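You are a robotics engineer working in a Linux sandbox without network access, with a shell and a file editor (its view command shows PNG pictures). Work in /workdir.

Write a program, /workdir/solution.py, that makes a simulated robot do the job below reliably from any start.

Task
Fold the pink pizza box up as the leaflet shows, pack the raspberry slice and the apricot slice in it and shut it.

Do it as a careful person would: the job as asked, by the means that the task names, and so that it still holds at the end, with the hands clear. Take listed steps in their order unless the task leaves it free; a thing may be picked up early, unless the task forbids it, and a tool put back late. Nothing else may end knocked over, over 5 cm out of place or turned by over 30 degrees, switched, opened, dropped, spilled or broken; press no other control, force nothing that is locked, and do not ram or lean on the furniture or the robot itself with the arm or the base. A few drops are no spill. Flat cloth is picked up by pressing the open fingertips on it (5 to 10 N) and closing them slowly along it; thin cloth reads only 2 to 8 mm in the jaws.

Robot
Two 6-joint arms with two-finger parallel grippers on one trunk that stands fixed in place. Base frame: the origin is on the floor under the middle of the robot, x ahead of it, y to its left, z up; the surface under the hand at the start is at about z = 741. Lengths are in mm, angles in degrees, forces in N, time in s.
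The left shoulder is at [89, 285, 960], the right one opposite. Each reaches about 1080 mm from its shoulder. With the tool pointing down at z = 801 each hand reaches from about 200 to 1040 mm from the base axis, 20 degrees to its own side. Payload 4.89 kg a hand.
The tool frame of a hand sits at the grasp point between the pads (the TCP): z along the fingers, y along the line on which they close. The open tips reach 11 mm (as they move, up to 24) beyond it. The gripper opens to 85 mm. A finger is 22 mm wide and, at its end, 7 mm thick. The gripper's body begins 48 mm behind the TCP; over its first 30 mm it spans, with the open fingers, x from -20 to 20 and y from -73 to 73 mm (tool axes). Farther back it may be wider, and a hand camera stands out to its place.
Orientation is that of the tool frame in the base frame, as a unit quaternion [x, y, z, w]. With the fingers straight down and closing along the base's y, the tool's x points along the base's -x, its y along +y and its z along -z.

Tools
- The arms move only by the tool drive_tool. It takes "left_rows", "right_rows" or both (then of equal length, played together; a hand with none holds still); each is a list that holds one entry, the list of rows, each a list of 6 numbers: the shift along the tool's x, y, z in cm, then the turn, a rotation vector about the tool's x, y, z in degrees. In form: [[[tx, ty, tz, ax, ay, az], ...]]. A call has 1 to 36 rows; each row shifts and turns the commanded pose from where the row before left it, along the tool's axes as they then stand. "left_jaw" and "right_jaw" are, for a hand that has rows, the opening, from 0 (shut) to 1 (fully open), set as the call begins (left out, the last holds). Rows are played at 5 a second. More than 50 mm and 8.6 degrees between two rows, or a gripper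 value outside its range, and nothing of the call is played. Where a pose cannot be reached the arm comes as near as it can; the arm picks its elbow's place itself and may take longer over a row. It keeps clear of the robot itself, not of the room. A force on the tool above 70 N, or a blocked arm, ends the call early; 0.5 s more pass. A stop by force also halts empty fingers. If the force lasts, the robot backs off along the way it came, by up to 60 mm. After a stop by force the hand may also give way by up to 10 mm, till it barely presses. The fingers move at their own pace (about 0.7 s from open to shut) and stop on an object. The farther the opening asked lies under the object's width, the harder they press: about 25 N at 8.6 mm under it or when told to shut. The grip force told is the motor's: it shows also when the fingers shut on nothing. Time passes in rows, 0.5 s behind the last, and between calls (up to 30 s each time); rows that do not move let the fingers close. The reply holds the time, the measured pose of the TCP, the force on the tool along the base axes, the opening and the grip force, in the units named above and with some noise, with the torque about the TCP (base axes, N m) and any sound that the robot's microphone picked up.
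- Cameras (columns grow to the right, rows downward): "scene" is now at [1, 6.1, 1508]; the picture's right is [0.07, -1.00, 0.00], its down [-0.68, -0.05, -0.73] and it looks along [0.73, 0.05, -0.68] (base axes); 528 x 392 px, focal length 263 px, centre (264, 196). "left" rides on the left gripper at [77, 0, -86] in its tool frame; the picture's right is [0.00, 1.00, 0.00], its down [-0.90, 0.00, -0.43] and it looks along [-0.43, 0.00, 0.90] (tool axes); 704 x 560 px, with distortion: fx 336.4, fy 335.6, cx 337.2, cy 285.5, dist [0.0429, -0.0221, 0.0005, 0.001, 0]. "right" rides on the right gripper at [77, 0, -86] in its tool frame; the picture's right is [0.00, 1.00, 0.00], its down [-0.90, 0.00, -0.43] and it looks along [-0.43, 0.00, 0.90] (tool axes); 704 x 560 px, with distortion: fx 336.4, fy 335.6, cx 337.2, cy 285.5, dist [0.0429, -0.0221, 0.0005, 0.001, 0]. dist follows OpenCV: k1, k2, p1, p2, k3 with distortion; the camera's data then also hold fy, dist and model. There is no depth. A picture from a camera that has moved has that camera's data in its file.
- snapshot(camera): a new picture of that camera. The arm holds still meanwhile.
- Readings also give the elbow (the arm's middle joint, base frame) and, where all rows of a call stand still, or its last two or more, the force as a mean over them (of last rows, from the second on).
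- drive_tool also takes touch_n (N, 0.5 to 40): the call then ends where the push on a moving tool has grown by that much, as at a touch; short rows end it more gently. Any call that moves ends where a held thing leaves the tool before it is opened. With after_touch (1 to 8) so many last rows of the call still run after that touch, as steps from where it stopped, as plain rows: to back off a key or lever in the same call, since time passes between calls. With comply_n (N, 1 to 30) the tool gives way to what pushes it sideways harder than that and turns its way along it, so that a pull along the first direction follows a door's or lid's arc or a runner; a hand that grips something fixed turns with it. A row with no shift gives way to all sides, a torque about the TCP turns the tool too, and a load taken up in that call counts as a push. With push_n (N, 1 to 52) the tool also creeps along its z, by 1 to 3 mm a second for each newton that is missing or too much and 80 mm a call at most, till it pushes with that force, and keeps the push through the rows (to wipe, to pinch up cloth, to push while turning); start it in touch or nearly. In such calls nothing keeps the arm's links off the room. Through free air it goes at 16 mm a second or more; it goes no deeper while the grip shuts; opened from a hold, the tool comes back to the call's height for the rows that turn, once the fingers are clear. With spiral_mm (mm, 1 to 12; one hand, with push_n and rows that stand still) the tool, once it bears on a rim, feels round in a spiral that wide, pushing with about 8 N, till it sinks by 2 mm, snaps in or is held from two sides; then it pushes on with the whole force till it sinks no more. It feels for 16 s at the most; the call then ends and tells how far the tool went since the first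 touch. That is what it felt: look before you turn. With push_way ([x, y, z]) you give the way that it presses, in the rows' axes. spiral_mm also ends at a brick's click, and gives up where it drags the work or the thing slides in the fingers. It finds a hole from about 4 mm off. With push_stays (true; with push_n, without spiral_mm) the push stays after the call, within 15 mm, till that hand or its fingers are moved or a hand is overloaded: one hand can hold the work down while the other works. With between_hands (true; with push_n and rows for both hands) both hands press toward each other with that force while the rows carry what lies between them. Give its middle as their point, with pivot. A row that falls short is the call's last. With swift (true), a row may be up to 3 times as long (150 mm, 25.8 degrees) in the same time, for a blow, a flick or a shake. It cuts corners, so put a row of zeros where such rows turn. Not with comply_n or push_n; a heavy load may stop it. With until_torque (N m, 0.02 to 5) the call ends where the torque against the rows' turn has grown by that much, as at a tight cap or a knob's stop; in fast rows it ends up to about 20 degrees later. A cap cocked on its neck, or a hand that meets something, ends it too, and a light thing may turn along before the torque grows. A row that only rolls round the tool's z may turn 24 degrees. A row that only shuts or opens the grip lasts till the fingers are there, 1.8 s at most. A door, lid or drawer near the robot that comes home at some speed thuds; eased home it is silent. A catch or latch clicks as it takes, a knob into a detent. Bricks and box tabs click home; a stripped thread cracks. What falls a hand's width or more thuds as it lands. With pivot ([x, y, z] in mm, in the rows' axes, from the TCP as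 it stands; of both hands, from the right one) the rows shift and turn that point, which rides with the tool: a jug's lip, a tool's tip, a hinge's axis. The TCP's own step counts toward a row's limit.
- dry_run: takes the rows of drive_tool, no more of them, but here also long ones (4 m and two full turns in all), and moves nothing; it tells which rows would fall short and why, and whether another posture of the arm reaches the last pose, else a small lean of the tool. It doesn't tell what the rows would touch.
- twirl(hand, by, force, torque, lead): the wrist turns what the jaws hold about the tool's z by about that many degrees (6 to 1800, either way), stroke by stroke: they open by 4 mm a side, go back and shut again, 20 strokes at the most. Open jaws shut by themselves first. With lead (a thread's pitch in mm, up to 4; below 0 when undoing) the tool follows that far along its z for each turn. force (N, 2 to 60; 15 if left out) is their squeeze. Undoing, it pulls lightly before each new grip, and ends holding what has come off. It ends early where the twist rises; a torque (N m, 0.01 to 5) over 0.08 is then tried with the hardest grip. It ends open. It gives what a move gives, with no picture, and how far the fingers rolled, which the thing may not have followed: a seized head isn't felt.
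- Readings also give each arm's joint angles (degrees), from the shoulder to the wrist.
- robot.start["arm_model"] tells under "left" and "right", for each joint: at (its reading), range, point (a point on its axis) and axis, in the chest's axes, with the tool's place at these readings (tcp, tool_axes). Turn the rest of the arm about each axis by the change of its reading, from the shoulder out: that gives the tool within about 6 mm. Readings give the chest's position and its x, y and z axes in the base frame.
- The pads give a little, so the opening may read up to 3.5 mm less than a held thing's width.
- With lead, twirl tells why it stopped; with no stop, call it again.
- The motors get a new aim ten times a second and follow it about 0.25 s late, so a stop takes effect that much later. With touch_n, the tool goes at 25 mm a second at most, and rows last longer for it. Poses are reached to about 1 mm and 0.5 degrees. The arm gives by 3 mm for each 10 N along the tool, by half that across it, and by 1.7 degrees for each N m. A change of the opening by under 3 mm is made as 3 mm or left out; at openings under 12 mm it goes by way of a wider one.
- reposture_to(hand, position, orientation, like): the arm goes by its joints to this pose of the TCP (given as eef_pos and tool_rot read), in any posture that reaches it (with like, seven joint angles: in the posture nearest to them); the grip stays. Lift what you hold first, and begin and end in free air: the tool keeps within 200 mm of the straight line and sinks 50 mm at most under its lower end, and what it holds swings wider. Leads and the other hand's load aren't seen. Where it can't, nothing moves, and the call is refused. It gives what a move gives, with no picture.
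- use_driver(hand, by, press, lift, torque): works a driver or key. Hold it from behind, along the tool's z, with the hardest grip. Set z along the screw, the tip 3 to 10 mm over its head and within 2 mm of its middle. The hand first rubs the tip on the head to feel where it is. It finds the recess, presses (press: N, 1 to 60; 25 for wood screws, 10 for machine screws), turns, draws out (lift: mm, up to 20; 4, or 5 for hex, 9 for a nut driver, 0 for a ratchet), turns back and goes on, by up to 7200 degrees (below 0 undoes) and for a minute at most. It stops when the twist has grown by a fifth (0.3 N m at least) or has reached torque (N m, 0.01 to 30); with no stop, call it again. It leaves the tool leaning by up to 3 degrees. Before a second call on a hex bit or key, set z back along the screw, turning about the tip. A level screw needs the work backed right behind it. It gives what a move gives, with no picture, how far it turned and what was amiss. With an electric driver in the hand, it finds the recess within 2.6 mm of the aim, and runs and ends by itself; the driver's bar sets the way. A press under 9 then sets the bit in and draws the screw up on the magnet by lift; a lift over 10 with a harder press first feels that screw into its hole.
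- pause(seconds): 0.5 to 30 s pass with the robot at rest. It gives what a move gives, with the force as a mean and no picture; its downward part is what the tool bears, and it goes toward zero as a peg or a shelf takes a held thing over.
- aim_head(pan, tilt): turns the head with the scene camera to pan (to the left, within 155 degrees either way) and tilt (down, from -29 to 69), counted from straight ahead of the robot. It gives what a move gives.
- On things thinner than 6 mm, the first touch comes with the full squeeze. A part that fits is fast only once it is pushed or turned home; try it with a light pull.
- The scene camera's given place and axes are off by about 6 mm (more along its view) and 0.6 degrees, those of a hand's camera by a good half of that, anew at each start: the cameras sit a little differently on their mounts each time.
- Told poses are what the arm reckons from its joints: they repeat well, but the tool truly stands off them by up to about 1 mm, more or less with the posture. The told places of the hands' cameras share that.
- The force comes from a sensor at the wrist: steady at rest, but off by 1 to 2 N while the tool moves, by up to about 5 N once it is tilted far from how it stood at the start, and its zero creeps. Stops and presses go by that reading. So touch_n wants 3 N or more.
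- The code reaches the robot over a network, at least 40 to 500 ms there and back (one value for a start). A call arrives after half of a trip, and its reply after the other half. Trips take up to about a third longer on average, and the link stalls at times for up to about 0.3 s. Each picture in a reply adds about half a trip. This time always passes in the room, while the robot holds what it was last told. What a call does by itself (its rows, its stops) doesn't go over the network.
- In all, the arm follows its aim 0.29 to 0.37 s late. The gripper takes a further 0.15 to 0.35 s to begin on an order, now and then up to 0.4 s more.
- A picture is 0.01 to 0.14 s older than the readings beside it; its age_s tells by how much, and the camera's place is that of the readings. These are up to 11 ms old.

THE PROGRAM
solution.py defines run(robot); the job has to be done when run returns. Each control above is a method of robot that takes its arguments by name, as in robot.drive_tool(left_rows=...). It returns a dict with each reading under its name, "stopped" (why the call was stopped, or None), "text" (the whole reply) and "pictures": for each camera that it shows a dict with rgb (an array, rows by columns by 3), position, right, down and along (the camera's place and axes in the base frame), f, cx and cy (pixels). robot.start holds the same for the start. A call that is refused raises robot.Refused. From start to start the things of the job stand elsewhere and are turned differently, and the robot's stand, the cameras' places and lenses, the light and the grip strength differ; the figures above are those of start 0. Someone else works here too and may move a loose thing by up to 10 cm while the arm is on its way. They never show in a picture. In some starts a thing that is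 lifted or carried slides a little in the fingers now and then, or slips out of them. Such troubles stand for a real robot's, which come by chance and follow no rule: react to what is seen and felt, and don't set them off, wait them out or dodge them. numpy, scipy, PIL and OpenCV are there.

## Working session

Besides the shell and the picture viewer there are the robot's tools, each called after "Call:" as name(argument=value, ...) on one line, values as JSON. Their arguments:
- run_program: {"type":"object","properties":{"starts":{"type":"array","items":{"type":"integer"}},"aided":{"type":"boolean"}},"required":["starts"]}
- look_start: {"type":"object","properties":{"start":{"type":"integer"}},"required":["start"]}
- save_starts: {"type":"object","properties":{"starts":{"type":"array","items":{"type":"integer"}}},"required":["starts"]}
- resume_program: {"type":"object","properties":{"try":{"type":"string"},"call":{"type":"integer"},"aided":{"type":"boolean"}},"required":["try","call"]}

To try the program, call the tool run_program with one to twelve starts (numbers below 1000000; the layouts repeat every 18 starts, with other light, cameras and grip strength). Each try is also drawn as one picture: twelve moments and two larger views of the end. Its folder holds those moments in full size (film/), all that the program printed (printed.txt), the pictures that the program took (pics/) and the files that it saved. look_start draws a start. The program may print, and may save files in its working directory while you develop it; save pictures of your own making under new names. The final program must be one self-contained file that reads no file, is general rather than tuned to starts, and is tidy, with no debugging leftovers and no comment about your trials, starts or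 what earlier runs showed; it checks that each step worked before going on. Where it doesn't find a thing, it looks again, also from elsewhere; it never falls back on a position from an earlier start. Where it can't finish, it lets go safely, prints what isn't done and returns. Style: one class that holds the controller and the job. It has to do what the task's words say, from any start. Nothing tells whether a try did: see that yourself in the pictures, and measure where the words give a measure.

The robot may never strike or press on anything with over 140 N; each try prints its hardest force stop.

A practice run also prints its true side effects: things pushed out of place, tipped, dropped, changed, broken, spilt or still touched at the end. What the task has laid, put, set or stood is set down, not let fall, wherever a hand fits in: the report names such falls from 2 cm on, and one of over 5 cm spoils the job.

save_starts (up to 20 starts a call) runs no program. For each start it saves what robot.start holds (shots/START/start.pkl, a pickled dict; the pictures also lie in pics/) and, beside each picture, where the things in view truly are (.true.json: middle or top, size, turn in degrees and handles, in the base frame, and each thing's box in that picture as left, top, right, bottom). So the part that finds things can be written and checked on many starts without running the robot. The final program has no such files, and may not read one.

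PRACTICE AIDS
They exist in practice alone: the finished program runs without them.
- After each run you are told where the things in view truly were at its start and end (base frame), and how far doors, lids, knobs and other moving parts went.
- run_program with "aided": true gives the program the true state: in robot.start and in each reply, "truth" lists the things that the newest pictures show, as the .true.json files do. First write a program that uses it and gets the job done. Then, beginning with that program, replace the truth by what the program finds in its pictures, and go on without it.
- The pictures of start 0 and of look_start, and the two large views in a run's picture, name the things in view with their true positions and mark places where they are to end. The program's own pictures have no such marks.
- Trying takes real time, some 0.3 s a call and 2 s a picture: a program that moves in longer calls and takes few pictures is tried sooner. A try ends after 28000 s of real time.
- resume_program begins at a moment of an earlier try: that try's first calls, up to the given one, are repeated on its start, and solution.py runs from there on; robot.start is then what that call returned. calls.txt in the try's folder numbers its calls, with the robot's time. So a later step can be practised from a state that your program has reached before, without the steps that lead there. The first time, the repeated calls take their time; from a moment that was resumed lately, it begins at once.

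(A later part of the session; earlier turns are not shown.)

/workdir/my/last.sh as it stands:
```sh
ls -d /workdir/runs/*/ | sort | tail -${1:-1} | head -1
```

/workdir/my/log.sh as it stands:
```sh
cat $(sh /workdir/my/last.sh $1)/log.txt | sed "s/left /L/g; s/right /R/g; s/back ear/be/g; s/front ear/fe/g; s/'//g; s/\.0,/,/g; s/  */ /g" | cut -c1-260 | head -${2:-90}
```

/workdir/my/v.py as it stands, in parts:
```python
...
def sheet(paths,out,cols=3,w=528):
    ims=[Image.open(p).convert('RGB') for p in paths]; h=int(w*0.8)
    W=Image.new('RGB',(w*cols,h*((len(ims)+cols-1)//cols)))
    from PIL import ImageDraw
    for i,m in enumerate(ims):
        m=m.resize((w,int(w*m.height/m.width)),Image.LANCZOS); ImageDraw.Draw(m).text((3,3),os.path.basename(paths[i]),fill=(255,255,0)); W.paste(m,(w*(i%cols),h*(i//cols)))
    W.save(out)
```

```bash
cd /workdir; sh my/log.sh
```

```text
 T [[782, 185, 744.0], 5, 0] {}
drag 10.8 Ltip [-134.9 -25.4 2.9] err [2.6 0.7 5.2] F [ 4.2 3.4 11.2] w 86.8 2.2
 T [[744, 183, 745.0], 18, 0] {}
drag 18.2 Ltip [-134.8 24.5 2.9] err [ 2.7 -1.5 5.2] F [ 3.2 -2.6 9.9] w 86.8 2.0
 T [[709, 169, 745.0], 5, 0] {}
hold 26.4 Rtip [ 0.4 -35.4 7.7] err [ 0.1 -0.7 -1.5] F [-1.5 -2.1 35.6] w 0.0 17.2
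edge -1.1 N 6.1 z 0.2
lift 35.9 Ltip [-108.6 24.7 29.8] err [-0. -0.2 0.4] F [-1. -0.1 -0.1] w 0.0 21.2
edge -3.7 N 4.6 z 0.5
lift 49.2 Ltip [-106. 24.7 30.1] err [-0. -0.3 0.7] F [ 0.1 0.1 -0.6] w 0.0 21.9
edge -5.5 N 3.1 z 0.6
lift 64.0 Ltip [-106.7 24.6 30.3] err [-2.4 -0.3 0.9] F [-7.4 0.3 2.9] w 0.0 17.1
up 69.3 Ltip [-95.2 24.6 29.3] err [-1.6 -0.3 0.8] F [-4.9 -0.6 2.4] w 0.0 17.0
over 72.4 Ltip [-66.6 23.9 18.6] err [-0.5 -1. 6.1] F [-6.4 -0.4 13.3] w 0.0 17.1
 T [[714, 170, 744.0], 2, 0] {Lbe: -16.6, Lfe: -16.6, Lside: 142.1}
 T [[714, 170, 744.0], 2, 0] {Lbe: -5.5, Lfe: -5.5, Lside: 77.5}
edge -0.7 N 3.9 z 0.5
lift 85.8 Ltip [109.6 24.3 30.2] err [ 0.6 -0.7 0.8] F [ 0.5 -0.8 -0.8] w 0.0 21.8
edge -2.4 N 8.0 z 1.0
lift 98.9 Ltip [107.6 24.7 30.4] err [ 0.3 -0.3 1. ] F [ 0.3 -0.3 0. ] w 0.0 21.6
edge -4.4 N 3.1 z 0.7
lift 112.1 Ltip [105.6 24.5 30. ] err [ 0.3 -0.5 0.6] F [ 0. 0. -0.1] w 0.0 21.5
edge -5.5 N 3.2 z 0.6
lift 127.0 Ltip [105.6 24.3 30.9] err [ 1.3 -0.7 1.5] F [ 5.1 -2.9 0.2] w 0.0 16.9
up 132.2 Ltip [95.1 24.7 31. ] err [ 1.4 -0.3 2.5] F [ 4.7 -0.5 1.8] w 0.0 17.4
over 135.3 Ltip [68.5 25.1 19.9] err [2.1 0.1 7.4] F [ 3.3 -0.5 10.9] w 0.0 17.5
 T [[710, 170, 744.0], 4, 0] {Lbe: -5.4, Lfe: -5.5, Lside: 77.4, Rbe: -10.3, Rfe: -10.3, Rside: 139.4}
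 T [[710, 170, 744.0], 4, 0] {Lbe: -5.4, Lfe: -5.5, Lside: 77.4, Rbe: -0.7, Rfe: -0.6, Rside: 76.1}
ear 145.7 Ltip [61.2 41.7 8.1] err [ 0. -0.6 0.6] F [-0.9 -0.1 0.4] w 0.0 21.8
 T [[710, 170, 744.0], 4, 0] {Lbe: -5.4, Lfe: -5.5, Lside: 77.4, Rbe: 161.9, Rfe: -0.6, Rside: 73.6}
 T [[710, 170, 744.0], 4, 0] {Lbe: -5.4, Lfe: -5.5, Lside: 77.4, Rbe: 88.9, Rfe: -0.6, Rside: 71.1}
ear 156.5 Ltip [-61. 41.9 8.6] err [ 0.1 -0.3 1.1] F [0.9 1. 0.2] w 0.0 21.9
 T [[710, 170, 744.0], 4, 0] {Lbe: 160.6, Lfe: -5.5, Lside: 74.7, Rbe: 88.9, Rfe: -0.6, Rside: 71.1}
 T [[710, 170, 744.0], 4, 0] {Lbe: 88.2, Lfe: -5.5, Lside: 73.7, Rbe: 88.9, Rfe: -0.6, Rside: 71.1}
 165.5 Rtip [ -2.8 -36.1 49. ] err [ -2.7 0.1 -20.8] F [0.3 1.1 0.5] w 0.0 22.1
hold 173.5 Ltip [-0.4 44.9 8.2] err [-0.6 0. -0.9] F [-3.8 0.7 37.2] w 0.0 17.1
ear 181.5 Rtip [ 61.3 -42.2 8. ] err [ 0.1 -0. 0. ] F [-0.2 0.1 0.8] w 0.0 21.5
 T [[709, 170, 744.0], 4, 0] {Lbe: 88.2, Lside: 73.7, Rbe: 88.9, Rfe: 163, Rside: 72.4}
 T [[709, 170, 744.0], 4, 0] {Lbe: 88.2, Lfe: -5.5, Lside: 73.7, Rbe: 88.9, Rfe: 89.5, Rside: 72.1}
ear 192.2 Rtip [-60.1 -41.5 7.5] err [ 0.9 0.7 -0.5] F [ 0.9 -0.2 -0.2] w 0.0 21.6
 T [[709, 170, 744.0], 4, 0] {Lbe: 88.1, Lfe: 158.9, Lside: 75.1, Rbe: 88.9, Rfe: 89.5, Rside: 72.1}
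 T [[709, 170, 744.0], 4, 0] {Lbe: 88.1, Lfe: 87.2, Lside: 74.3, Rbe: 88.9, Rfe: 89.5, Rside: 72.1}
edge -2.7 N 3.7 z -0.2
lift 207.3 Rtip [ 0.8 -103.2 73.3] err [ 0.7 0.4 -0.1] F [-0.2 0.4 0.4] w 0.0 21.7
edge -3.1 N 4.9 z 0.1
lift 221.8 Rtip [ 0.5 -102.9 74.1] err [0.4 0.2 0.7] F [-0.1 -1.5 1. ] w 0.0 21.9
 T [[710, 170, 744.0], 4, 0] {front wall: 28.8, inner wall: 0.6, Lbe: 88.1, Lfe: 87.2, Lside: 74.3, Rbe: 88.8, Rfe: 89.5, Rside: 72.1}
up 229.3 Rtip [ 0.4 -96.7 67.4] err [0.3 0.7 3.2] F [ 1.3 -2.1 4.6] w 40.5 0.3
 T [[710, 170, 744.0], 4, 0] {front wall: 69.5, inner wall: 7.7, Lbe: 88.1, Lfe: 87.2, Lside: 74.3, Rbe: 88.8, Rfe: 89.5, Rside: 72.1, wall top: 9.0}
over 233.5 Rtip [ 1. -55.1 41.9] err [ 0.9 -0.7 4. ] F [ 1.1 -4.7 9.8] w 46.5 4.8
 T [[710, 170, 744.0], 4, 0] {front wall: 92.3, inner wall: -3.1, Lbe: 88.1, Lfe: 97.2, Lside: 74.2, Rbe: 88.8, Rfe: 96.2, Rside: 72, wall top: -3.8}
b20 236.4 Rtip [ 1.3 -54.4 38.2] err [1.2 1.1 7.2] F [-0.7 -0.8 13.3] w 56.0 5.5
 T [[710, 170, 744.0], 4, 0] {front wall: 86.1, inner wall: 5.6, Lbe: 88.1, Lfe: 88.2, Lside: 74.2, Rbe: 88.8, Rfe: 89.5, Rside: 72, wall top: 6.2}
b40 239.1 Rtip [ 1.1 -56.5 33. ] err [1. 1. 6.7] F [ 0.9 0.1 12.6] w 59.2 5.4
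 T [[710, 170, 744.0], 4, 0] {front wall: 75.7, inner wall: 15.1, Lbe: 88.1, Lfe: 87.2, Lside: 74.2, Rbe: 88.8, Rfe: 89.5, Rside: 72, wall top: 22.4}
b55 241.7 Rtip [ 1.2 -58.3 30.2] err [1.1 1.3 6.6] F [ 0.3 -0.1 10.8] w 59.5 5.7
 T [[710, 170, 744.0], 4, 0] {front wall: 73, inner wall: 16.5, Lbe: 88.1, Lfe: 87.2, Lside: 74.2, Rbe: 88.8, Rfe: 89.5, Rside: 72, wall top: 30.2}
b70 244.3 Rtip [ 1.1 -61.3 27.3] err [1. 0.7 5.3] F [-0.1 0.1 9.9] w 60.0 5.2
 T [[710, 170, 744.0], 4, 0] {front wall: 69.4, inner wall: 17.4, Lbe: 88.1, Lfe: 87.2, Lside: 74.2, Rbe: 88.8, Rfe: 89.5, Rside: 72, wall top: 38.3}
b80 246.9 Rtip [ 0.8 -62.9 25.9] err [0.7 0.9 4.5] F [1.5 0.3 8.3] w 60.0 5.2
 T [[710, 170, 744.0], 4, 0] {front wall: 68.3, inner wall: 17.5, Lbe: 88.1, Lfe: 87.2, Lside: 74.2, Rbe: 88.8, Rfe: 89.5, Rside: 72, wall top: 43.8}
b90 249.5 Rtip [ 0.9 -64.4 24.9] err [0.9 1.6 4.1] F [0.7 0.4 7.6] w 60.0 5.2
 T [[710, 170, 744.0], 4, 0] {front wall: 65.7, inner wall: 17.5, Lbe: 88.1, Lfe: 87.2, Lside: 74.2, Rbe: 88.8, Rfe: 89.5, Rside: 72, wall top: 46.5}
b96 252.0 Rtip [ 0.8 -66.2 24. ] err [0.8 1.1 3.3] F [ 1.7 -0.5 7.8] w 60.0 5.4
 T [[710, 170, 744.0], 4, 0] {front wall: 62.9, inner wall: 17.5, Lbe: 88.1, Lfe: 87.2, Lside: 74.2, Rbe: 88.8, Rfe: 89.5, Rside: 72, wall top: 49.4}
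STOP stopped in row 6 (Rhand): the held thing Lthe tool; the commanded pose is now the
 T [[710, 170, 744.0], 4, 0] {front wall: 74.9, inner wall: 3.3, Lbe: 88.1, Lfe: 87.2, Lside: 74.2, Rbe: 88.8, Rfe: 89.5, Rside: 72, wall top: 23.7}
```

```bash
cd /workdir; cat > my/sh.py <<'E'
import sys,glob,subprocess; sys.path.insert(0,'/workdir/my')
from v import *
d=sorted(glob.glob('/workdir/runs/'+sys.argv[1]+'*'))[-1]
fs=sorted(glob.glob(d+'/pics/*'+sys.argv[2]+'*.png'))
fs=eval('fs['+sys.argv[3]+']') if ':' in sys.argv[3] else [fs[int(i)] for i in sys.argv[3].split(',')]
cols=int(sys.argv[4]) if len(sys.argv)>4 else 3
sheet(fs,'/workdir/my/a.png',cols,1500//cols if cols>2 else 704)
E
python3 my/sh.py 012 right -11:-8
```

```text
(no output)
```

View /workdir/my/a.png

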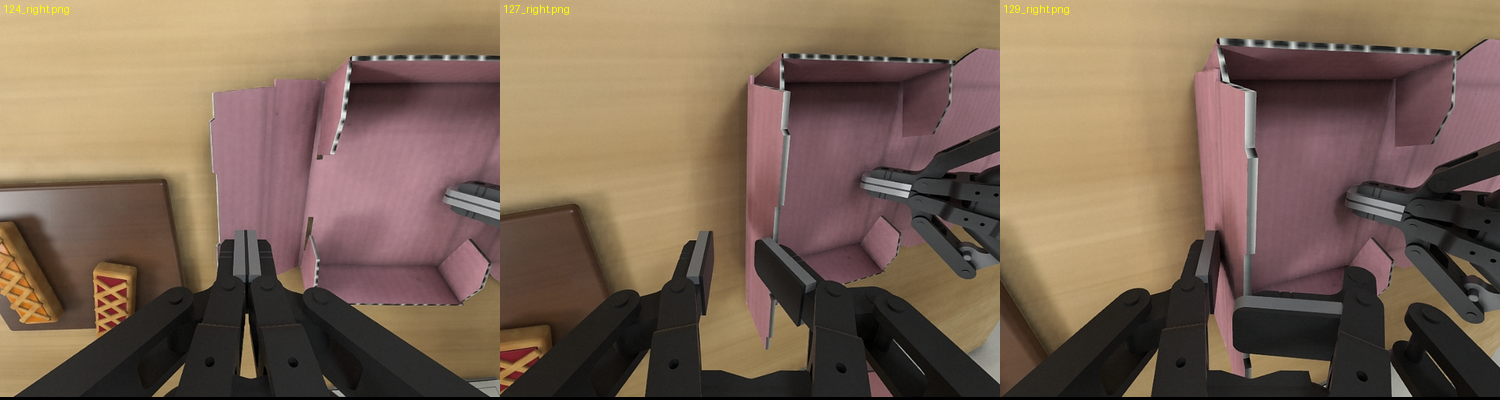

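```bash
cd /workdir && ls && ls my && ls runs | tail -5
```

```text
my
pics
runs
shots
solution.py
start0
a.png
b.png
base.py
exp.py
l002.png
l005.png
l007.png
l009.png
last.sh
log.sh
sc0.png
sc1.png
sc2.png
sh.py
tr.py
v.py
008_start14
009_start14
010_start14
011_start14
012_start1
```

```bash
cd /workdir && cat solution.py && cat my/v.py my/log.sh my/sh.py my/last.sh my/tr.py
```

```text
import numpy as np, cv2, pickle
from scipy.spatial.transform import Rotation as Rot, Slerp
def unit(v):
    v=np.asarray(v,float); return v/np.linalg.norm(v)
def frame(z,y):
    z=unit(z); y=np.asarray(y,float); y=unit(y-z*(y@z)); return np.column_stack([np.cross(y,z),y,z])
def Rz(a): return Rot.from_euler('z',a,degrees=True).as_matrix()
def Rx(a): return Rot.from_euler('x',a,degrees=True).as_matrix()
def Ry(a): return Rot.from_euler('y',a,degrees=True).as_matrix()
DOWN=np.diag([-1.,1,-1])
class Base:
    def __init__(s,robot):
        s.r=robot; s.last=robot.start; s.cmd={}; s.sync(); s.n=0
    def pose(s,h):
        return np.array(s.last[h+'_eef_pos'],float),Rot.from_quat(s.last[h+'_tool_rot']).as_matrix()
    def sync(s,hs=('left','right')):
        for h in hs: s.cmd[h]=s.pose(h)
    def rows(s,h,way,step,turn):
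        p,R=s.cmd[h]; out=[]
        for q,Q in way:
            q=np.array(q,float); rv=Rot.from_matrix(R.T@Q).as_rotvec(degrees=True)
            n=max(1,int(np.ceil(max(np.linalg.norm(q-p)/step,np.linalg.norm(rv)/turn))))
            d=(q-p)/n; dR=Rot.from_rotvec(rv/n,degrees=True).as_matrix()
            for i in range(n):
                out.append([*(R.T@d/10),*(rv/n)]); R=R@dR
            p=q
        return [[float(x) for x in r] for r in out],(p,R)
    def go(s,h,way,step=40,turn=8,jaw=None,**kw):
        rows,end=s.rows(h,way,step,turn)
        for i in range(0,len(rows),36):
            a={h+'_rows':[rows[i:i+36]]}
            if jaw is not None: a[h+'_jaw']=jaw
            s.last=s.r.drive_tool(**a,**kw)
            if s.last['stopped']: print('STOP',s.last['stopped'][:90]); s.sync([h]); return False
        s.cmd[h]=end
        return True
    def snap(s,c,name=None):
        r=s.r.snapshot(camera=c); s.n+=1
        pickle.dump(r,open(f'{name or "s%02d"%s.n}.pkl','wb'))
        return r
    def truth(s,c='scene',show=True):
        r=s.r.snapshot(camera=c); T={t['name'].replace('pink pizza box','').strip():t for t in r['truth']}
        s.T=T
        if show: print('  T',c,T['']['centre'] if '' in T else None,(T['']['yaw'],T['']['tilt']) if '' in T else None,{k:t['now'] for k,t in T.items() if 'now' in t and abs(t['now'])>0.4})
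        return T
    def st(s,tag=''):
        L=s.last; print(tag,'t',L['clock'],*[f"{h[0]} {L[h+'_eef_pos']} F{L[h+'_force']} w{L[h+'_grip_width']}" for h in ('left','right')])
    def extra(s):
        print('   X',[l for l in s.last['text'].split('\n') if not l.startswith(('left_','right_','chest','head','clock','left joints','right joints'))])
def ext(w): return 11+np.sqrt(57.5**2-(37-(85.4-w)/2)**2)-44
import sys
def tool(yaw=0,lean=0,toward=0):
    a=np.radians(toward)
    return Rot.from_rotvec(np.radians(lean)*np.array([-np.sin(a),np.cos(a),0])).as_matrix()@Rz(yaw)@DOWN
def cs(a): return np.cos(np.radians(a)),np.sin(np.radians(a))
class X(Base):
    def __init__(s,robot):
        sys.stdout=open('log.txt','w',buffering=1); np.set_printoptions(suppress=True)
        super().__init__(robot); s.w={h:s.last[h+'_grip_width'] for h in ('left','right')}; s.z=None; s.calls=0
        s.see()
    def see(s,*cams,tag=''):
        T={}
        for c in cams or ('scene',): T.update(s.truth(c,False))
        if '' in T:
            s.c=np.array(T['']['centre']); 
            if s.z is None: s.z=T['']['foot_top_z'][0]-0.2
            s.c[2]=s.z; s.yaw=T['']['yaw']; s.B=Rz(s.yaw)
        s.T=T
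        print('  T',tag,[T['']['centre'],T['']['yaw'],T['']['tilt']] if '' in T else None,{k:t['now'] for k,t in sorted(T.items()) if 'now' in t and abs(t['now'])>0.4})
    def W(s,p,R,w):
        R=s.B@R; return s.c+s.B@np.array(p,float)-R[:,2]*(ext(w)-0.7),R
    def tip(s,h):
        p,R=s.pose(h); return s.B.T@(p+R[:,2]*(ext(s.last[h+'_grip_width'])-0.7)-s.c)
    def mv(s,h,pts,R=None,w=None,tag='',free=False,**kw):
        if w is not None: s.w[h]=w; kw['jaw']=min(1,w/85)
        way=[s.W(*(p if len(p)==2 else (p,R)),s.w[h]) for p in pts]
        ok=s.go(h,way,**kw)
        err=s.B.T@(s.pose(h)[0]-way[-1][0])
        x=[l for l in s.last['text'].split('\n') if not l.startswith(('left_','right_','chest','head','clock','left joints','right joints','stopped'))]
        if tag or x or (ok and np.linalg.norm(err)>8): print(tag,s.last['clock'],h,'tip',s.tip(h).round(1),'err',err.round(1),'F',(s.B.T@s.last[h+'_force']).round(1),'w',s.last[h+'_grip_width'],s.last[h+'_gripper_force'],*x)
        if 'out of reach' in s.last['text']: raise SystemExit
        if free: s.sync([h])
        return ok
    def up(s,h,z=70):
        p=s.tip(h); R=s.B.T@s.pose(h)[1]; s.sync([h]); s.mv(h,[(p[0],p[1],z)],R,free=True,step=25)
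    def hold(s,h,x,y,R,n=38,z=70,bias=(0,0)):
        s.mv(h,[(x,y,z),(x,y,14)],R,w=0)
        way=unit([-.17+bias[0],bias[1],-1])
        s.mv(h,[(x,y,9)]*4,R,push_n=n,push_way=[float(v) for v in R.T@way],push_stays=True,tag='hold')
    def lift(s,h,H,n,L,R,d=2.5,more=3,to=50,half=11):
        H=np.array(H,float); n=np.array(n,float)
        pt=lambda u,z:(*(H+n*(u+half)),z)
        for k in range(4):
            s.mv(h,[pt(L+6,50),pt(L+6,8),pt(L+6,3),pt(L+6,3),pt(L+6,3)],R,w=0); f0=np.array(s.last[h+'_force'])
            N=lambda:(s.B.T@(s.last[h+'_force']-f0))[:2]@n
            s.mv(h,[pt(L+5,-.3),pt(L+2,-.3),pt(L,-.3)]+[pt(L-2,-.5)]*3,R); u=L-2
            while N()<2.5 and u>L-9:
                u-=1.5; s.mv(h,[pt(u,-.5)]*3,R)
            e=(s.tip(h)[:2]-H)@n-half-L; print('edge',round(e,1),'N',round(N(),1),'z',s.tip(h)[2].round(1))
            da=np.degrees(3/L)
            A=[da,2*da,3*da]+list(np.arange(4*da,to,5))+[to]*3
            s.mv(h,[pt(e+L*cs(a)[0]-d-more*min(1,a/20),L*cs(a)[1]-.5-3*cs(a)[1]) for a in A],R,tag='lift'); ok=N()>1.5
            s.mv(h,[pt(L*cs(to)[0]+12,L*cs(to)[1]+3)],R)
            if ok: return pt
        raise SystemExit
    def fold(s,h,H,n,L,R,end,r=None,cam='right'):
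        pt=s.lift(h,H,n,L,R,to=55)
        r=r or L-11
        s.mv(h,[pt(L,L*.85),pt(L+5,L*.5),pt(L+5,8),pt(L+4,1)]+[pt(L*cs(a)[0]+1,max(1,L*cs(a)[1]-11)) for a in list(range(20,91,10))+[90]*2],R,step=15,tag='up')
        arc=[pt(r*cs(a)[0]+1.4*cs(a)[1],1.4+r*cs(a)[1]-1.4*cs(a)[0]) for a in list(range(100,end,10))+[end]]
        s.mv(h,arc+arc[-1:]*3,R,tag='over'); s.see('scene')
        s.mv(h,arc[::-2]+[pt(15,r),pt(20,70)],R); s.see('scene')
    def ear(s,h,sx,sy,R,end=160,hx=11,hy=8,r=28,z=6,cam='right'):
        pts=[]
        for a in list(range(0,end,15))+[end]:
            c,n=cs(a); u=np.array([-n,c]); m=np.array([c,n])
            off=1.4+hx*abs(c)+hy*abs(n)
            q=np.array([81.5,66])+u*r+m*off
            pts.append((sx*q[0],sy*q[1],z))
        s.mv(h,[(sx*122,sy*(66+r),65),(sx*122,sy*(66+r),z)],R,w=0)
        s.mv(h,pts+pts[-1:]*3,R,step=12,tag='ear'); s.see('scene')
        e=pts[-1]
        s.mv(h,[(sx*30,sy*52,z+3),(sx*30,sy*60,65)],R,step=15); s.see('scene')
    def jaw(s,A,t,w,x=0):
        j=np.array(cs(t)); q=np.array(A)-j*w/2
        return (x,q[0],q[1]),tool(0,t,-90)
    def front(s):
        h='right'
        s.lift(h,(0,-69),(0,-1),84.5,tool(),to=65,half=7); s.see('right')
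        w=38; way=[]
        for a in range(25,91,8):
            c,n=cs(a); way.append(s.jaw((-69-72*c-9-12*c,1.4+72*n-3),20,w))
        s.mv(h,[s.jaw((-175,70),20,w),s.jaw((-175,25),20,w)],w=w)
        s.mv(h,way+way[-1:]*2,step=15,tag='up'); s.see('right')
        way=[]
        for a in range(0,91,10):
            c,n=cs(a); m=np.array([-c,n]); way.append(s.jaw(np.array([-68,42])+32*np.array([n,c])+(1.4+7*max(0,-m@cs(20)))*m,20,w))
        s.mv(h,way+way[-1:]*2,tag='over'); s.see('right')
        for b,t in ((20,20),(40,15),(55,10),(70,5),(80,0),(90,0),(96,0)):
            c,n=cs(b); A=np.array([-63+26*c+1.4*n,41.4-26*n+1.4*c]); w=(A[0]+70.4)/cs(t)[0]
            s.mv(h,[s.jaw(A,t,w)]*4,w=w,step=4,tag=f'b{b}'); s.see('right')
        s.mv(h,[(0,-66,18)]*3+[(0,-66,70)],tool(),w=30,step=15); s.see('right')
def run(robot):
    s=X(robot)
    HR=tool(90,30,-90); HL=tool(-90,30,90); D=tool()
    s.mv('right',[(-80,-200,200)],HR,w=0,free=True)
    for dx,a in ((-40,15),(-40,-15)):
        s.mv('left',[(-101,0,60),(-101,0,8)],D)
        s.mv('left',[((-101,0,-3),D)]*3+[((-101*cs(a)[0]+dx,-101*cs(a)[1],-3),tool(a))],step=6,turn=2,tag='drag'); s.mv('left',[((-101*cs(a)[0]+dx,-101*cs(a)[1],40),tool(a))]); s.see()
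    s.mv('left',[(-140,30,70)],D)
    s.hold('right',0,-35,HR)
    s.fold('left',(-81.5,25),(-1,0),39.5,D,160)
    s.fold('left',(81.5,25),(1,0),39.5,D,160)
    E=tool(0,15,90)
    s.ear('left',1,1,E,z=7.5,end=166); s.ear('left',-1,1,E,z=7.5,end=166)
    s.mv('left',[(0,80,70)],HL)
    s.up('right'); E=tool(0,20,-90); s.mv('right',[(0,-100,70)],E)
    s.hold('left',0,45,HL)
    s.ear('right',1,-1,E,z=8,end=166); s.ear('right',-1,-1,E,z=8,end=166)
    s.front()
import json,numpy as np,cv2,sys,glob,os
from PIL import Image
from scipy.spatial.transform import Rotation as Rot
def load(path):
    c=json.load(open(path[:-4]+'.json')); c['rgb']=np.array(Image.open(path).convert('RGB')); return c
def project(c,P):
    P=np.asarray(P,float); d=P-np.array(c['position']); z=d@np.array(c['along']); x=d@np.array(c['right'])/z; y=d@np.array(c['down'])/z
    if 'dist' in c:
        k1,k2,p1,p2,k3=c['dist']; r=np.minimum(x*x+y*y,2.5); k=1+k1*r+k2*r*r+k3*r**3
        x,y=x*k+2*p1*x*y+p2*(r+2*x*x), y*k+p1*(r+2*y*y)+2*p2*x*y
    return np.stack([c['f']*x+c['cx'],c.get('fy',c['f'])*y+c['cy']],-1)
def ortho(c,o,yaw,xr,yr,res=3):
    R=Rot.from_euler('z',yaw,degrees=True).as_matrix()
    X,Y=np.meshgrid(np.arange(xr[0],xr[1],1/res),np.arange(yr[0],yr[1],1/res),indexing='ij')
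    P=np.stack([X,Y,0*X],-1)@R.T+o; uv=project(c,P).astype(np.float32)
    return cv2.remap(c['rgb'],uv[...,0],uv[...,1],cv2.INTER_CUBIC)
def sheet(paths,out,cols=3,w=528):
    ims=[Image.open(p).convert('RGB') for p in paths]; h=int(w*0.8)
    W=Image.new('RGB',(w*cols,h*((len(ims)+cols-1)//cols)))
    from PIL import ImageDraw
    for i,m in enumerate(ims):
        m=m.resize((w,int(w*m.height/m.width)),Image.LANCZOS); ImageDraw.Draw(m).text((3,3),os.path.basename(paths[i]),fill=(255,255,0)); W.paste(m,(w*(i%cols),h*(i//cols)))
    W.save(out)
cat $(sh /workdir/my/last.sh $1)/log.txt | sed "s/left /L/g; s/right /R/g; s/back ear/be/g; s/front ear/fe/g; s/'//g; s/\.0,/,/g; s/  */ /g" | cut -c1-260 | head -${2:-90}
import sys,glob,subprocess; sys.path.insert(0,'/workdir/my')
from v import *
d=sorted(glob.glob('/workdir/runs/'+sys.argv[1]+'*'))[-1]
fs=sorted(glob.glob(d+'/pics/*'+sys.argv[2]+'*.png'))
fs=eval('fs['+sys.argv[3]+']') if ':' in sys.argv[3] else [fs[int(i)] for i in sys.argv[3].split(',')]
cols=int(sys.argv[4]) if len(sys.argv)>4 else 3
sheet(fs,'/workdir/my/a.png',cols,1500//cols if cols>2 else 704)
ls -d /workdir/runs/*/ | sort | tail -${1:-1} | head -1
import json,pickle,numpy as np
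def truth(s):
    T={}
    for c in ('scene','left','right'):
        for t in json.load(open(f'/workdir/shots/{s}/pics/000_{c}.true.json'))['things']:
            T[t['name']]=t
    return T
if __name__=='__main__':
  names=set()
  for s in range(18):
    T=truth(s); names|=set(T)
    print(s,*[ (n[:6],T[n]['centre'],T[n]['size'],T[n]['yaw']) for n in ('pink pizza box','raspberry slice','apricot slice','pastry board') if n in T])
  print(names)
  for s in (0,1,2,3,7):
    T=truth(s); b=T['pink pizza box']; a=T['pink pizza box back wall']['axis']; y=np.arctan2(a[1],a[0]); R=np.array([[np.cos(y),np.sin(y),0],[-np.sin(y),np.cos(y),0],[0,0,1]])
    print(s)
    for n,t in sorted(T.items()):
        if 'pivot' in t:
            f=lambda p:(R@(np.array(p)-b['centre'])).round(0)
            print(' ',n,f(t['centre']),f(t['pivot']),(R@t['axis']).round(1),[f(h) for h in t.get('handles',[])],t['shut_open'])
```

View /workdir/start0/pics/000_scene.png

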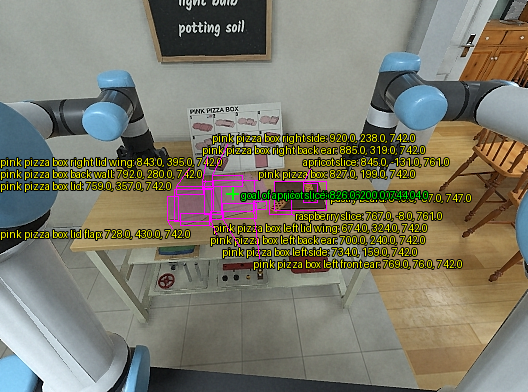

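```bash
cd /workdir && sh my/log.sh 1 140 | tail -50; cat runs/012_start1/calls.txt | tail -60 | cut -c1-100; cat shots/1/pics/000_scene.true.json | head -c 5000
```

```text
lift 85.8 Ltip [109.6 24.3 30.2] err [ 0.6 -0.7 0.8] F [ 0.5 -0.8 -0.8] w 0.0 21.8
edge -2.4 N 8.0 z 1.0
lift 98.9 Ltip [107.6 24.7 30.4] err [ 0.3 -0.3 1. ] F [ 0.3 -0.3 0. ] w 0.0 21.6
edge -4.4 N 3.1 z 0.7
lift 112.1 Ltip [105.6 24.5 30. ] err [ 0.3 -0.5 0.6] F [ 0. 0. -0.1] w 0.0 21.5
edge -5.5 N 3.2 z 0.6
lift 127.0 Ltip [105.6 24.3 30.9] err [ 1.3 -0.7 1.5] F [ 5.1 -2.9 0.2] w 0.0 16.9
up 132.2 Ltip [95.1 24.7 31. ] err [ 1.4 -0.3 2.5] F [ 4.7 -0.5 1.8] w 0.0 17.4
over 135.3 Ltip [68.5 25.1 19.9] err [2.1 0.1 7.4] F [ 3.3 -0.5 10.9] w 0.0 17.5
 T [[710, 170, 744.0], 4, 0] {Lbe: -5.4, Lfe: -5.5, Lside: 77.4, Rbe: -10.3, Rfe: -10.3, Rside: 139.4}
 T [[710, 170, 744.0], 4, 0] {Lbe: -5.4, Lfe: -5.5, Lside: 77.4, Rbe: -0.7, Rfe: -0.6, Rside: 76.1}
ear 145.7 Ltip [61.2 41.7 8.1] err [ 0. -0.6 0.6] F [-0.9 -0.1 0.4] w 0.0 21.8
 T [[710, 170, 744.0], 4, 0] {Lbe: -5.4, Lfe: -5.5, Lside: 77.4, Rbe: 161.9, Rfe: -0.6, Rside: 73.6}
 T [[710, 170, 744.0], 4, 0] {Lbe: -5.4, Lfe: -5.5, Lside: 77.4, Rbe: 88.9, Rfe: -0.6, Rside: 71.1}
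ear 156.5 Ltip [-61. 41.9 8.6] err [ 0.1 -0.3 1.1] F [0.9 1. 0.2] w 0.0 21.9
 T [[710, 170, 744.0], 4, 0] {Lbe: 160.6, Lfe: -5.5, Lside: 74.7, Rbe: 88.9, Rfe: -0.6, Rside: 71.1}
 T [[710, 170, 744.0], 4, 0] {Lbe: 88.2, Lfe: -5.5, Lside: 73.7, Rbe: 88.9, Rfe: -0.6, Rside: 71.1}
 165.5 Rtip [ -2.8 -36.1 49. ] err [ -2.7 0.1 -20.8] F [0.3 1.1 0.5] w 0.0 22.1
hold 173.5 Ltip [-0.4 44.9 8.2] err [-0.6 0. -0.9] F [-3.8 0.7 37.2] w 0.0 17.1
ear 181.5 Rtip [ 61.3 -42.2 8. ] err [ 0.1 -0. 0. ] F [-0.2 0.1 0.8] w 0.0 21.5
 T [[709, 170, 744.0], 4, 0] {Lbe: 88.2, Lside: 73.7, Rbe: 88.9, Rfe: 163, Rside: 72.4}
 T [[709, 170, 744.0], 4, 0] {Lbe: 88.2, Lfe: -5.5, Lside: 73.7, Rbe: 88.9, Rfe: 89.5, Rside: 72.1}
ear 192.2 Rtip [-60.1 -41.5 7.5] err [ 0.9 0.7 -0.5] F [ 0.9 -0.2 -0.2] w 0.0 21.6
 T [[709, 170, 744.0], 4, 0] {Lbe: 88.1, Lfe: 158.9, Lside: 75.1, Rbe: 88.9, Rfe: 89.5, Rside: 72.1}
 T [[709, 170, 744.0], 4, 0] {Lbe: 88.1, Lfe: 87.2, Lside: 74.3, Rbe: 88.9, Rfe: 89.5, Rside: 72.1}
edge -2.7 N 3.7 z -0.2
lift 207.3 Rtip [ 0.8 -103.2 73.3] err [ 0.7 0.4 -0.1] F [-0.2 0.4 0.4] w 0.0 21.7
edge -3.1 N 4.9 z 0.1
lift 221.8 Rtip [ 0.5 -102.9 74.1] err [0.4 0.2 0.7] F [-0.1 -1.5 1. ] w 0.0 21.9
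 T [[710, 170, 744.0], 4, 0] {front wall: 28.8, inner wall: 0.6, Lbe: 88.1, Lfe: 87.2, Lside: 74.3, Rbe: 88.8, Rfe: 89.5, Rside: 72.1}
up 229.3 Rtip [ 0.4 -96.7 67.4] err [0.3 0.7 3.2] F [ 1.3 -2.1 4.6] w 40.5 0.3
 T [[710, 170, 744.0], 4, 0] {front wall: 69.5, inner wall: 7.7, Lbe: 88.1, Lfe: 87.2, Lside: 74.3, Rbe: 88.8, Rfe: 89.5, Rside: 72.1, wall top: 9.0}
over 233.5 Rtip [ 1. -55.1 41.9] err [ 0.9 -0.7 4. ] F [ 1.1 -4.7 9.8] w 46.5 4.8
 T [[710, 170, 744.0], 4, 0] {front wall: 92.3, inner wall: -3.1, Lbe: 88.1, Lfe: 97.2, Lside: 74.2, Rbe: 88.8, Rfe: 96.2, Rside: 72, wall top: -3.8}
b20 236.4 Rtip [ 1.3 -54.4 38.2] err [1.2 1.1 7.2] F [-0.7 -0.8 13.3] w 56.0 5.5
 T [[710, 170, 744.0], 4, 0] {front wall: 86.1, inner wall: 5.6, Lbe: 88.1, Lfe: 88.2, Lside: 74.2, Rbe: 88.8, Rfe: 89.5, Rside: 72, wall top: 6.2}
b40 239.1 Rtip [ 1.1 -56.5 33. ] err [1. 1. 6.7] F [ 0.9 0.1 12.6] w 59.2 5.4
 T [[710, 170, 744.0], 4, 0] {front wall: 75.7, inner wall: 15.1, Lbe: 88.1, Lfe: 87.2, Lside: 74.2, Rbe: 88.8, Rfe: 89.5, Rside: 72, wall top: 22.4}
b55 241.7 Rtip [ 1.2 -58.3 30.2] err [1.1 1.3 6.6] F [ 0.3 -0.1 10.8] w 59.5 5.7
 T [[710, 170, 744.0], 4, 0] {front wall: 73, inner wall: 16.5, Lbe: 88.1, Lfe: 87.2, Lside: 74.2, Rbe: 88.8, Rfe: 89.5, Rside: 72, wall top: 30.2}
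b70 244.3 Rtip [ 1.1 -61.3 27.3] err [1. 0.7 5.3] F [-0.1 0.1 9.9] w 60.0 5.2
 T [[710, 170, 744.0], 4, 0] {front wall: 69.4, inner wall: 17.4, Lbe: 88.1, Lfe: 87.2, Lside: 74.2, Rbe: 88.8, Rfe: 89.5, Rside: 72, wall top: 38.3}
b80 246.9 Rtip [ 0.8 -62.9 25.9] err [0.7 0.9 4.5] F [1.5 0.3 8.3] w 60.0 5.2
 T [[710, 170, 744.0], 4, 0] {front wall: 68.3, inner wall: 17.5, Lbe: 88.1, Lfe: 87.2, Lside: 74.2, Rbe: 88.8, Rfe: 89.5, Rside: 72, wall top: 43.8}
b90 249.5 Rtip [ 0.9 -64.4 24.9] err [0.9 1.6 4.1] F [0.7 0.4 7.6] w 60.0 5.2
 T [[710, 170, 744.0], 4, 0] {front wall: 65.7, inner wall: 17.5, Lbe: 88.1, Lfe: 87.2, Lside: 74.2, Rbe: 88.8, Rfe: 89.5, Rside: 72, wall top: 46.5}
b96 252.0 Rtip [ 0.8 -66.2 24. ] err [0.8 1.1 3.3] F [ 1.7 -0.5 7.8] w 60.0 5.4
 T [[710, 170, 744.0], 4, 0] {front wall: 62.9, inner wall: 17.5, Lbe: 88.1, Lfe: 87.2, Lside: 74.2, Rbe: 88.8, Rfe: 89.5, Rside: 72, wall top: 49.4}
STOP stopped in row 6 (Rhand): the held thing Lthe tool; the commanded pose is now the
 T [[710, 170, 744.0], 4, 0] {front wall: 74.9, inner wall: 3.3, Lbe: 88.1, Lfe: 87.2, Lside: 74.2, Rbe: 88.8, Rfe: 89.5, Rside: 72, wall top: 23.7}
62 138.4 s drive_tool
63 138.9 s snapshot
64 141.0 s drive_tool
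65 145.7 s drive_tool
66 146.2 s snapshot
67 148.9 s drive_tool
68 149.3 s snapshot
69 151.8 s drive_tool
70 156.5 s drive_tool
71 156.9 s snapshot
72 159.7 s drive_tool
73 160.1 s snapshot
74 163.8 s drive_tool
75 165.5 s drive_tool
76 169.0 s drive_tool
77 171.6 s drive_tool
78 173.5 s drive_tool
79 176.7 s drive_tool
80 181.5 s drive_tool
81 181.9 s snapshot
82 184.6 s drive_tool
83 185.1 s snapshot
84 187.5 s drive_tool
85 192.2 s drive_tool
86 192.7 s snapshot
87 195.4 s drive_tool
88 195.8 s snapshot
89 198.7 s drive_tool
90 201.0 s drive_tool
91 202.7 s drive_tool
92 207.3 s drive_tool
93 208.8 s drive_tool
94 211.2 s drive_tool
95 213.6 s drive_tool
96 215.4 s drive_tool
97 217.1 s drive_tool
98 221.8 s drive_tool
99 223.1 s drive_tool
100 223.5 s snapshot
101 225.8 s drive_tool
102 229.3 s drive_tool
103 229.8 s snapshot
104 233.5 s drive_tool
105 233.9 s snapshot
106 236.4 s drive_tool
107 236.8 s snapshot
108 239.1 s drive_tool
109 239.6 s snapshot
110 241.7 s drive_tool
111 242.2 s snapshot
112 244.3 s drive_tool
113 244.8 s snapshot
114 246.9 s drive_tool
115 247.4 s snapshot
116 249.5 s drive_tool
117 250.0 s snapshot
118 252.0 s drive_tool
119 252.4 s snapshot
120 255.4 s drive_tool
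121 255.8 s snapshot
{"time_s": 0.0, "things": [{"name": "pink pizza box", "centre": [782.0, 185.0, 744.0], "size": [163.0, 138.0, 3.0], "yaw": 5.0, "tilt": 0, "foot_top_z": [743.0, 746.0], "box": [211, 185, 241, 210]}, {"name": "raspberry slice", "centre": [850.0, -71.0, 763.0], "size": [110.0, 34.0, 17.0], "yaw": 172.0, "tilt": 0, "foot_top_z": [755.0, 772.0], "box": [274, 177, 282, 193]}, {"name": "pink pizza box inside", "top": [782.0, 187.0, 746.0], "size": [136.0, 101.0], "yaw": 5.0}, {"name": "apricot slice", "centre": [812.0, -152.0, 763.0], "size": [110.0, 34.0, 17.0], "yaw": 9.0, "tilt": 0, "foot_top_z": [755.0, 772.0], "box": [289, 182, 301, 199]}, {"name": "pink pizza box left back ear", "centre": [674.0, 264.0, 744.0], "handles": [[681.0, 281.0, 744.0]], "moves": "turns", "axis": [1.0, 0.09, 0.0], "pivot": [675.0, 242.0, 744.0], "now": 0.0, "shut_open": [90.0, 0.0], "box": [201, 210, 212, 216]}, {"name": "pink pizza box left side", "centre": [681.0, 177.0, 744.0], "moves": "turns", "axis": [-0.09, 1.0, 0.0], "pivot": [701.0, 178.0, 744.0], "now": 0.0, "shut_open": [90.0, 0.0], "box": [211, 208, 240, 216]}, {"name": "pastry board", "centre": [807.0, -107.0, 749.0], "size": [200.0, 170.0, 12.0], "yaw": -84.0, "tilt": 0, "foot_top_z": [743.0, 755.0], "box": [264, 180, 309, 207]}, {"name": "pink pizza box left lid wing", "centre": [676.0, 352.0, 744.0], "handles": [[667.0, 359.0, 744.0]], "moves": "turns", "axis": [-0.09, 1.0, 0.0], "pivot": [691.0, 351.0, 744.0], "now": 0.0, "shut_open": [90.0, 0.0], "box": [176, 209, 201, 216]}, {"name": "pink pizza box left front ear", "centre": [689.0, 87.0, 744.0], "handles": [[699.0, 70.0, 744.0]], "moves": "turns", "axis": [-1.0, -0.09, 0.0], "pivot": [686.0, 111.0, 744.0], "now": -0.0, "shut_open": [90.0, 0.0], "box": [240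, 207, 251, 214]}, {"name": "pink pizza box back wall", "centre": [774.0, 274.0, 744.0], "moves": "turns", "axis": [1.0, 0.09, 0.0], "pivot": [776.0, 254.0, 744.0], "now": -0.0, "shut_open": [90.0, 0.0], "box": [202, 186, 214, 210]}, {"name": "pink pizza box lid", "centre": [767.0, 357.0, 744.0], "moves": "turns", "axis": [1.0, 0.09, 0.0], "pivot": [773.0, 293.0, 744.0], "now": 0.0, "shut_open": [90.0, 0.0], "box": [174, 187, 206, 212]}, {"name": "pink pizza box front wall", "centre": [790.0, 97.0, 744.0], "moves": "turns", "axis": [-1.0, -0.09, 0.0], "pivot": [788.0, 116.0, 744.0], "now": -0.0, "shut_open": [90.0, 0.0], "box": [240, 184, 249, 208]}]}
```

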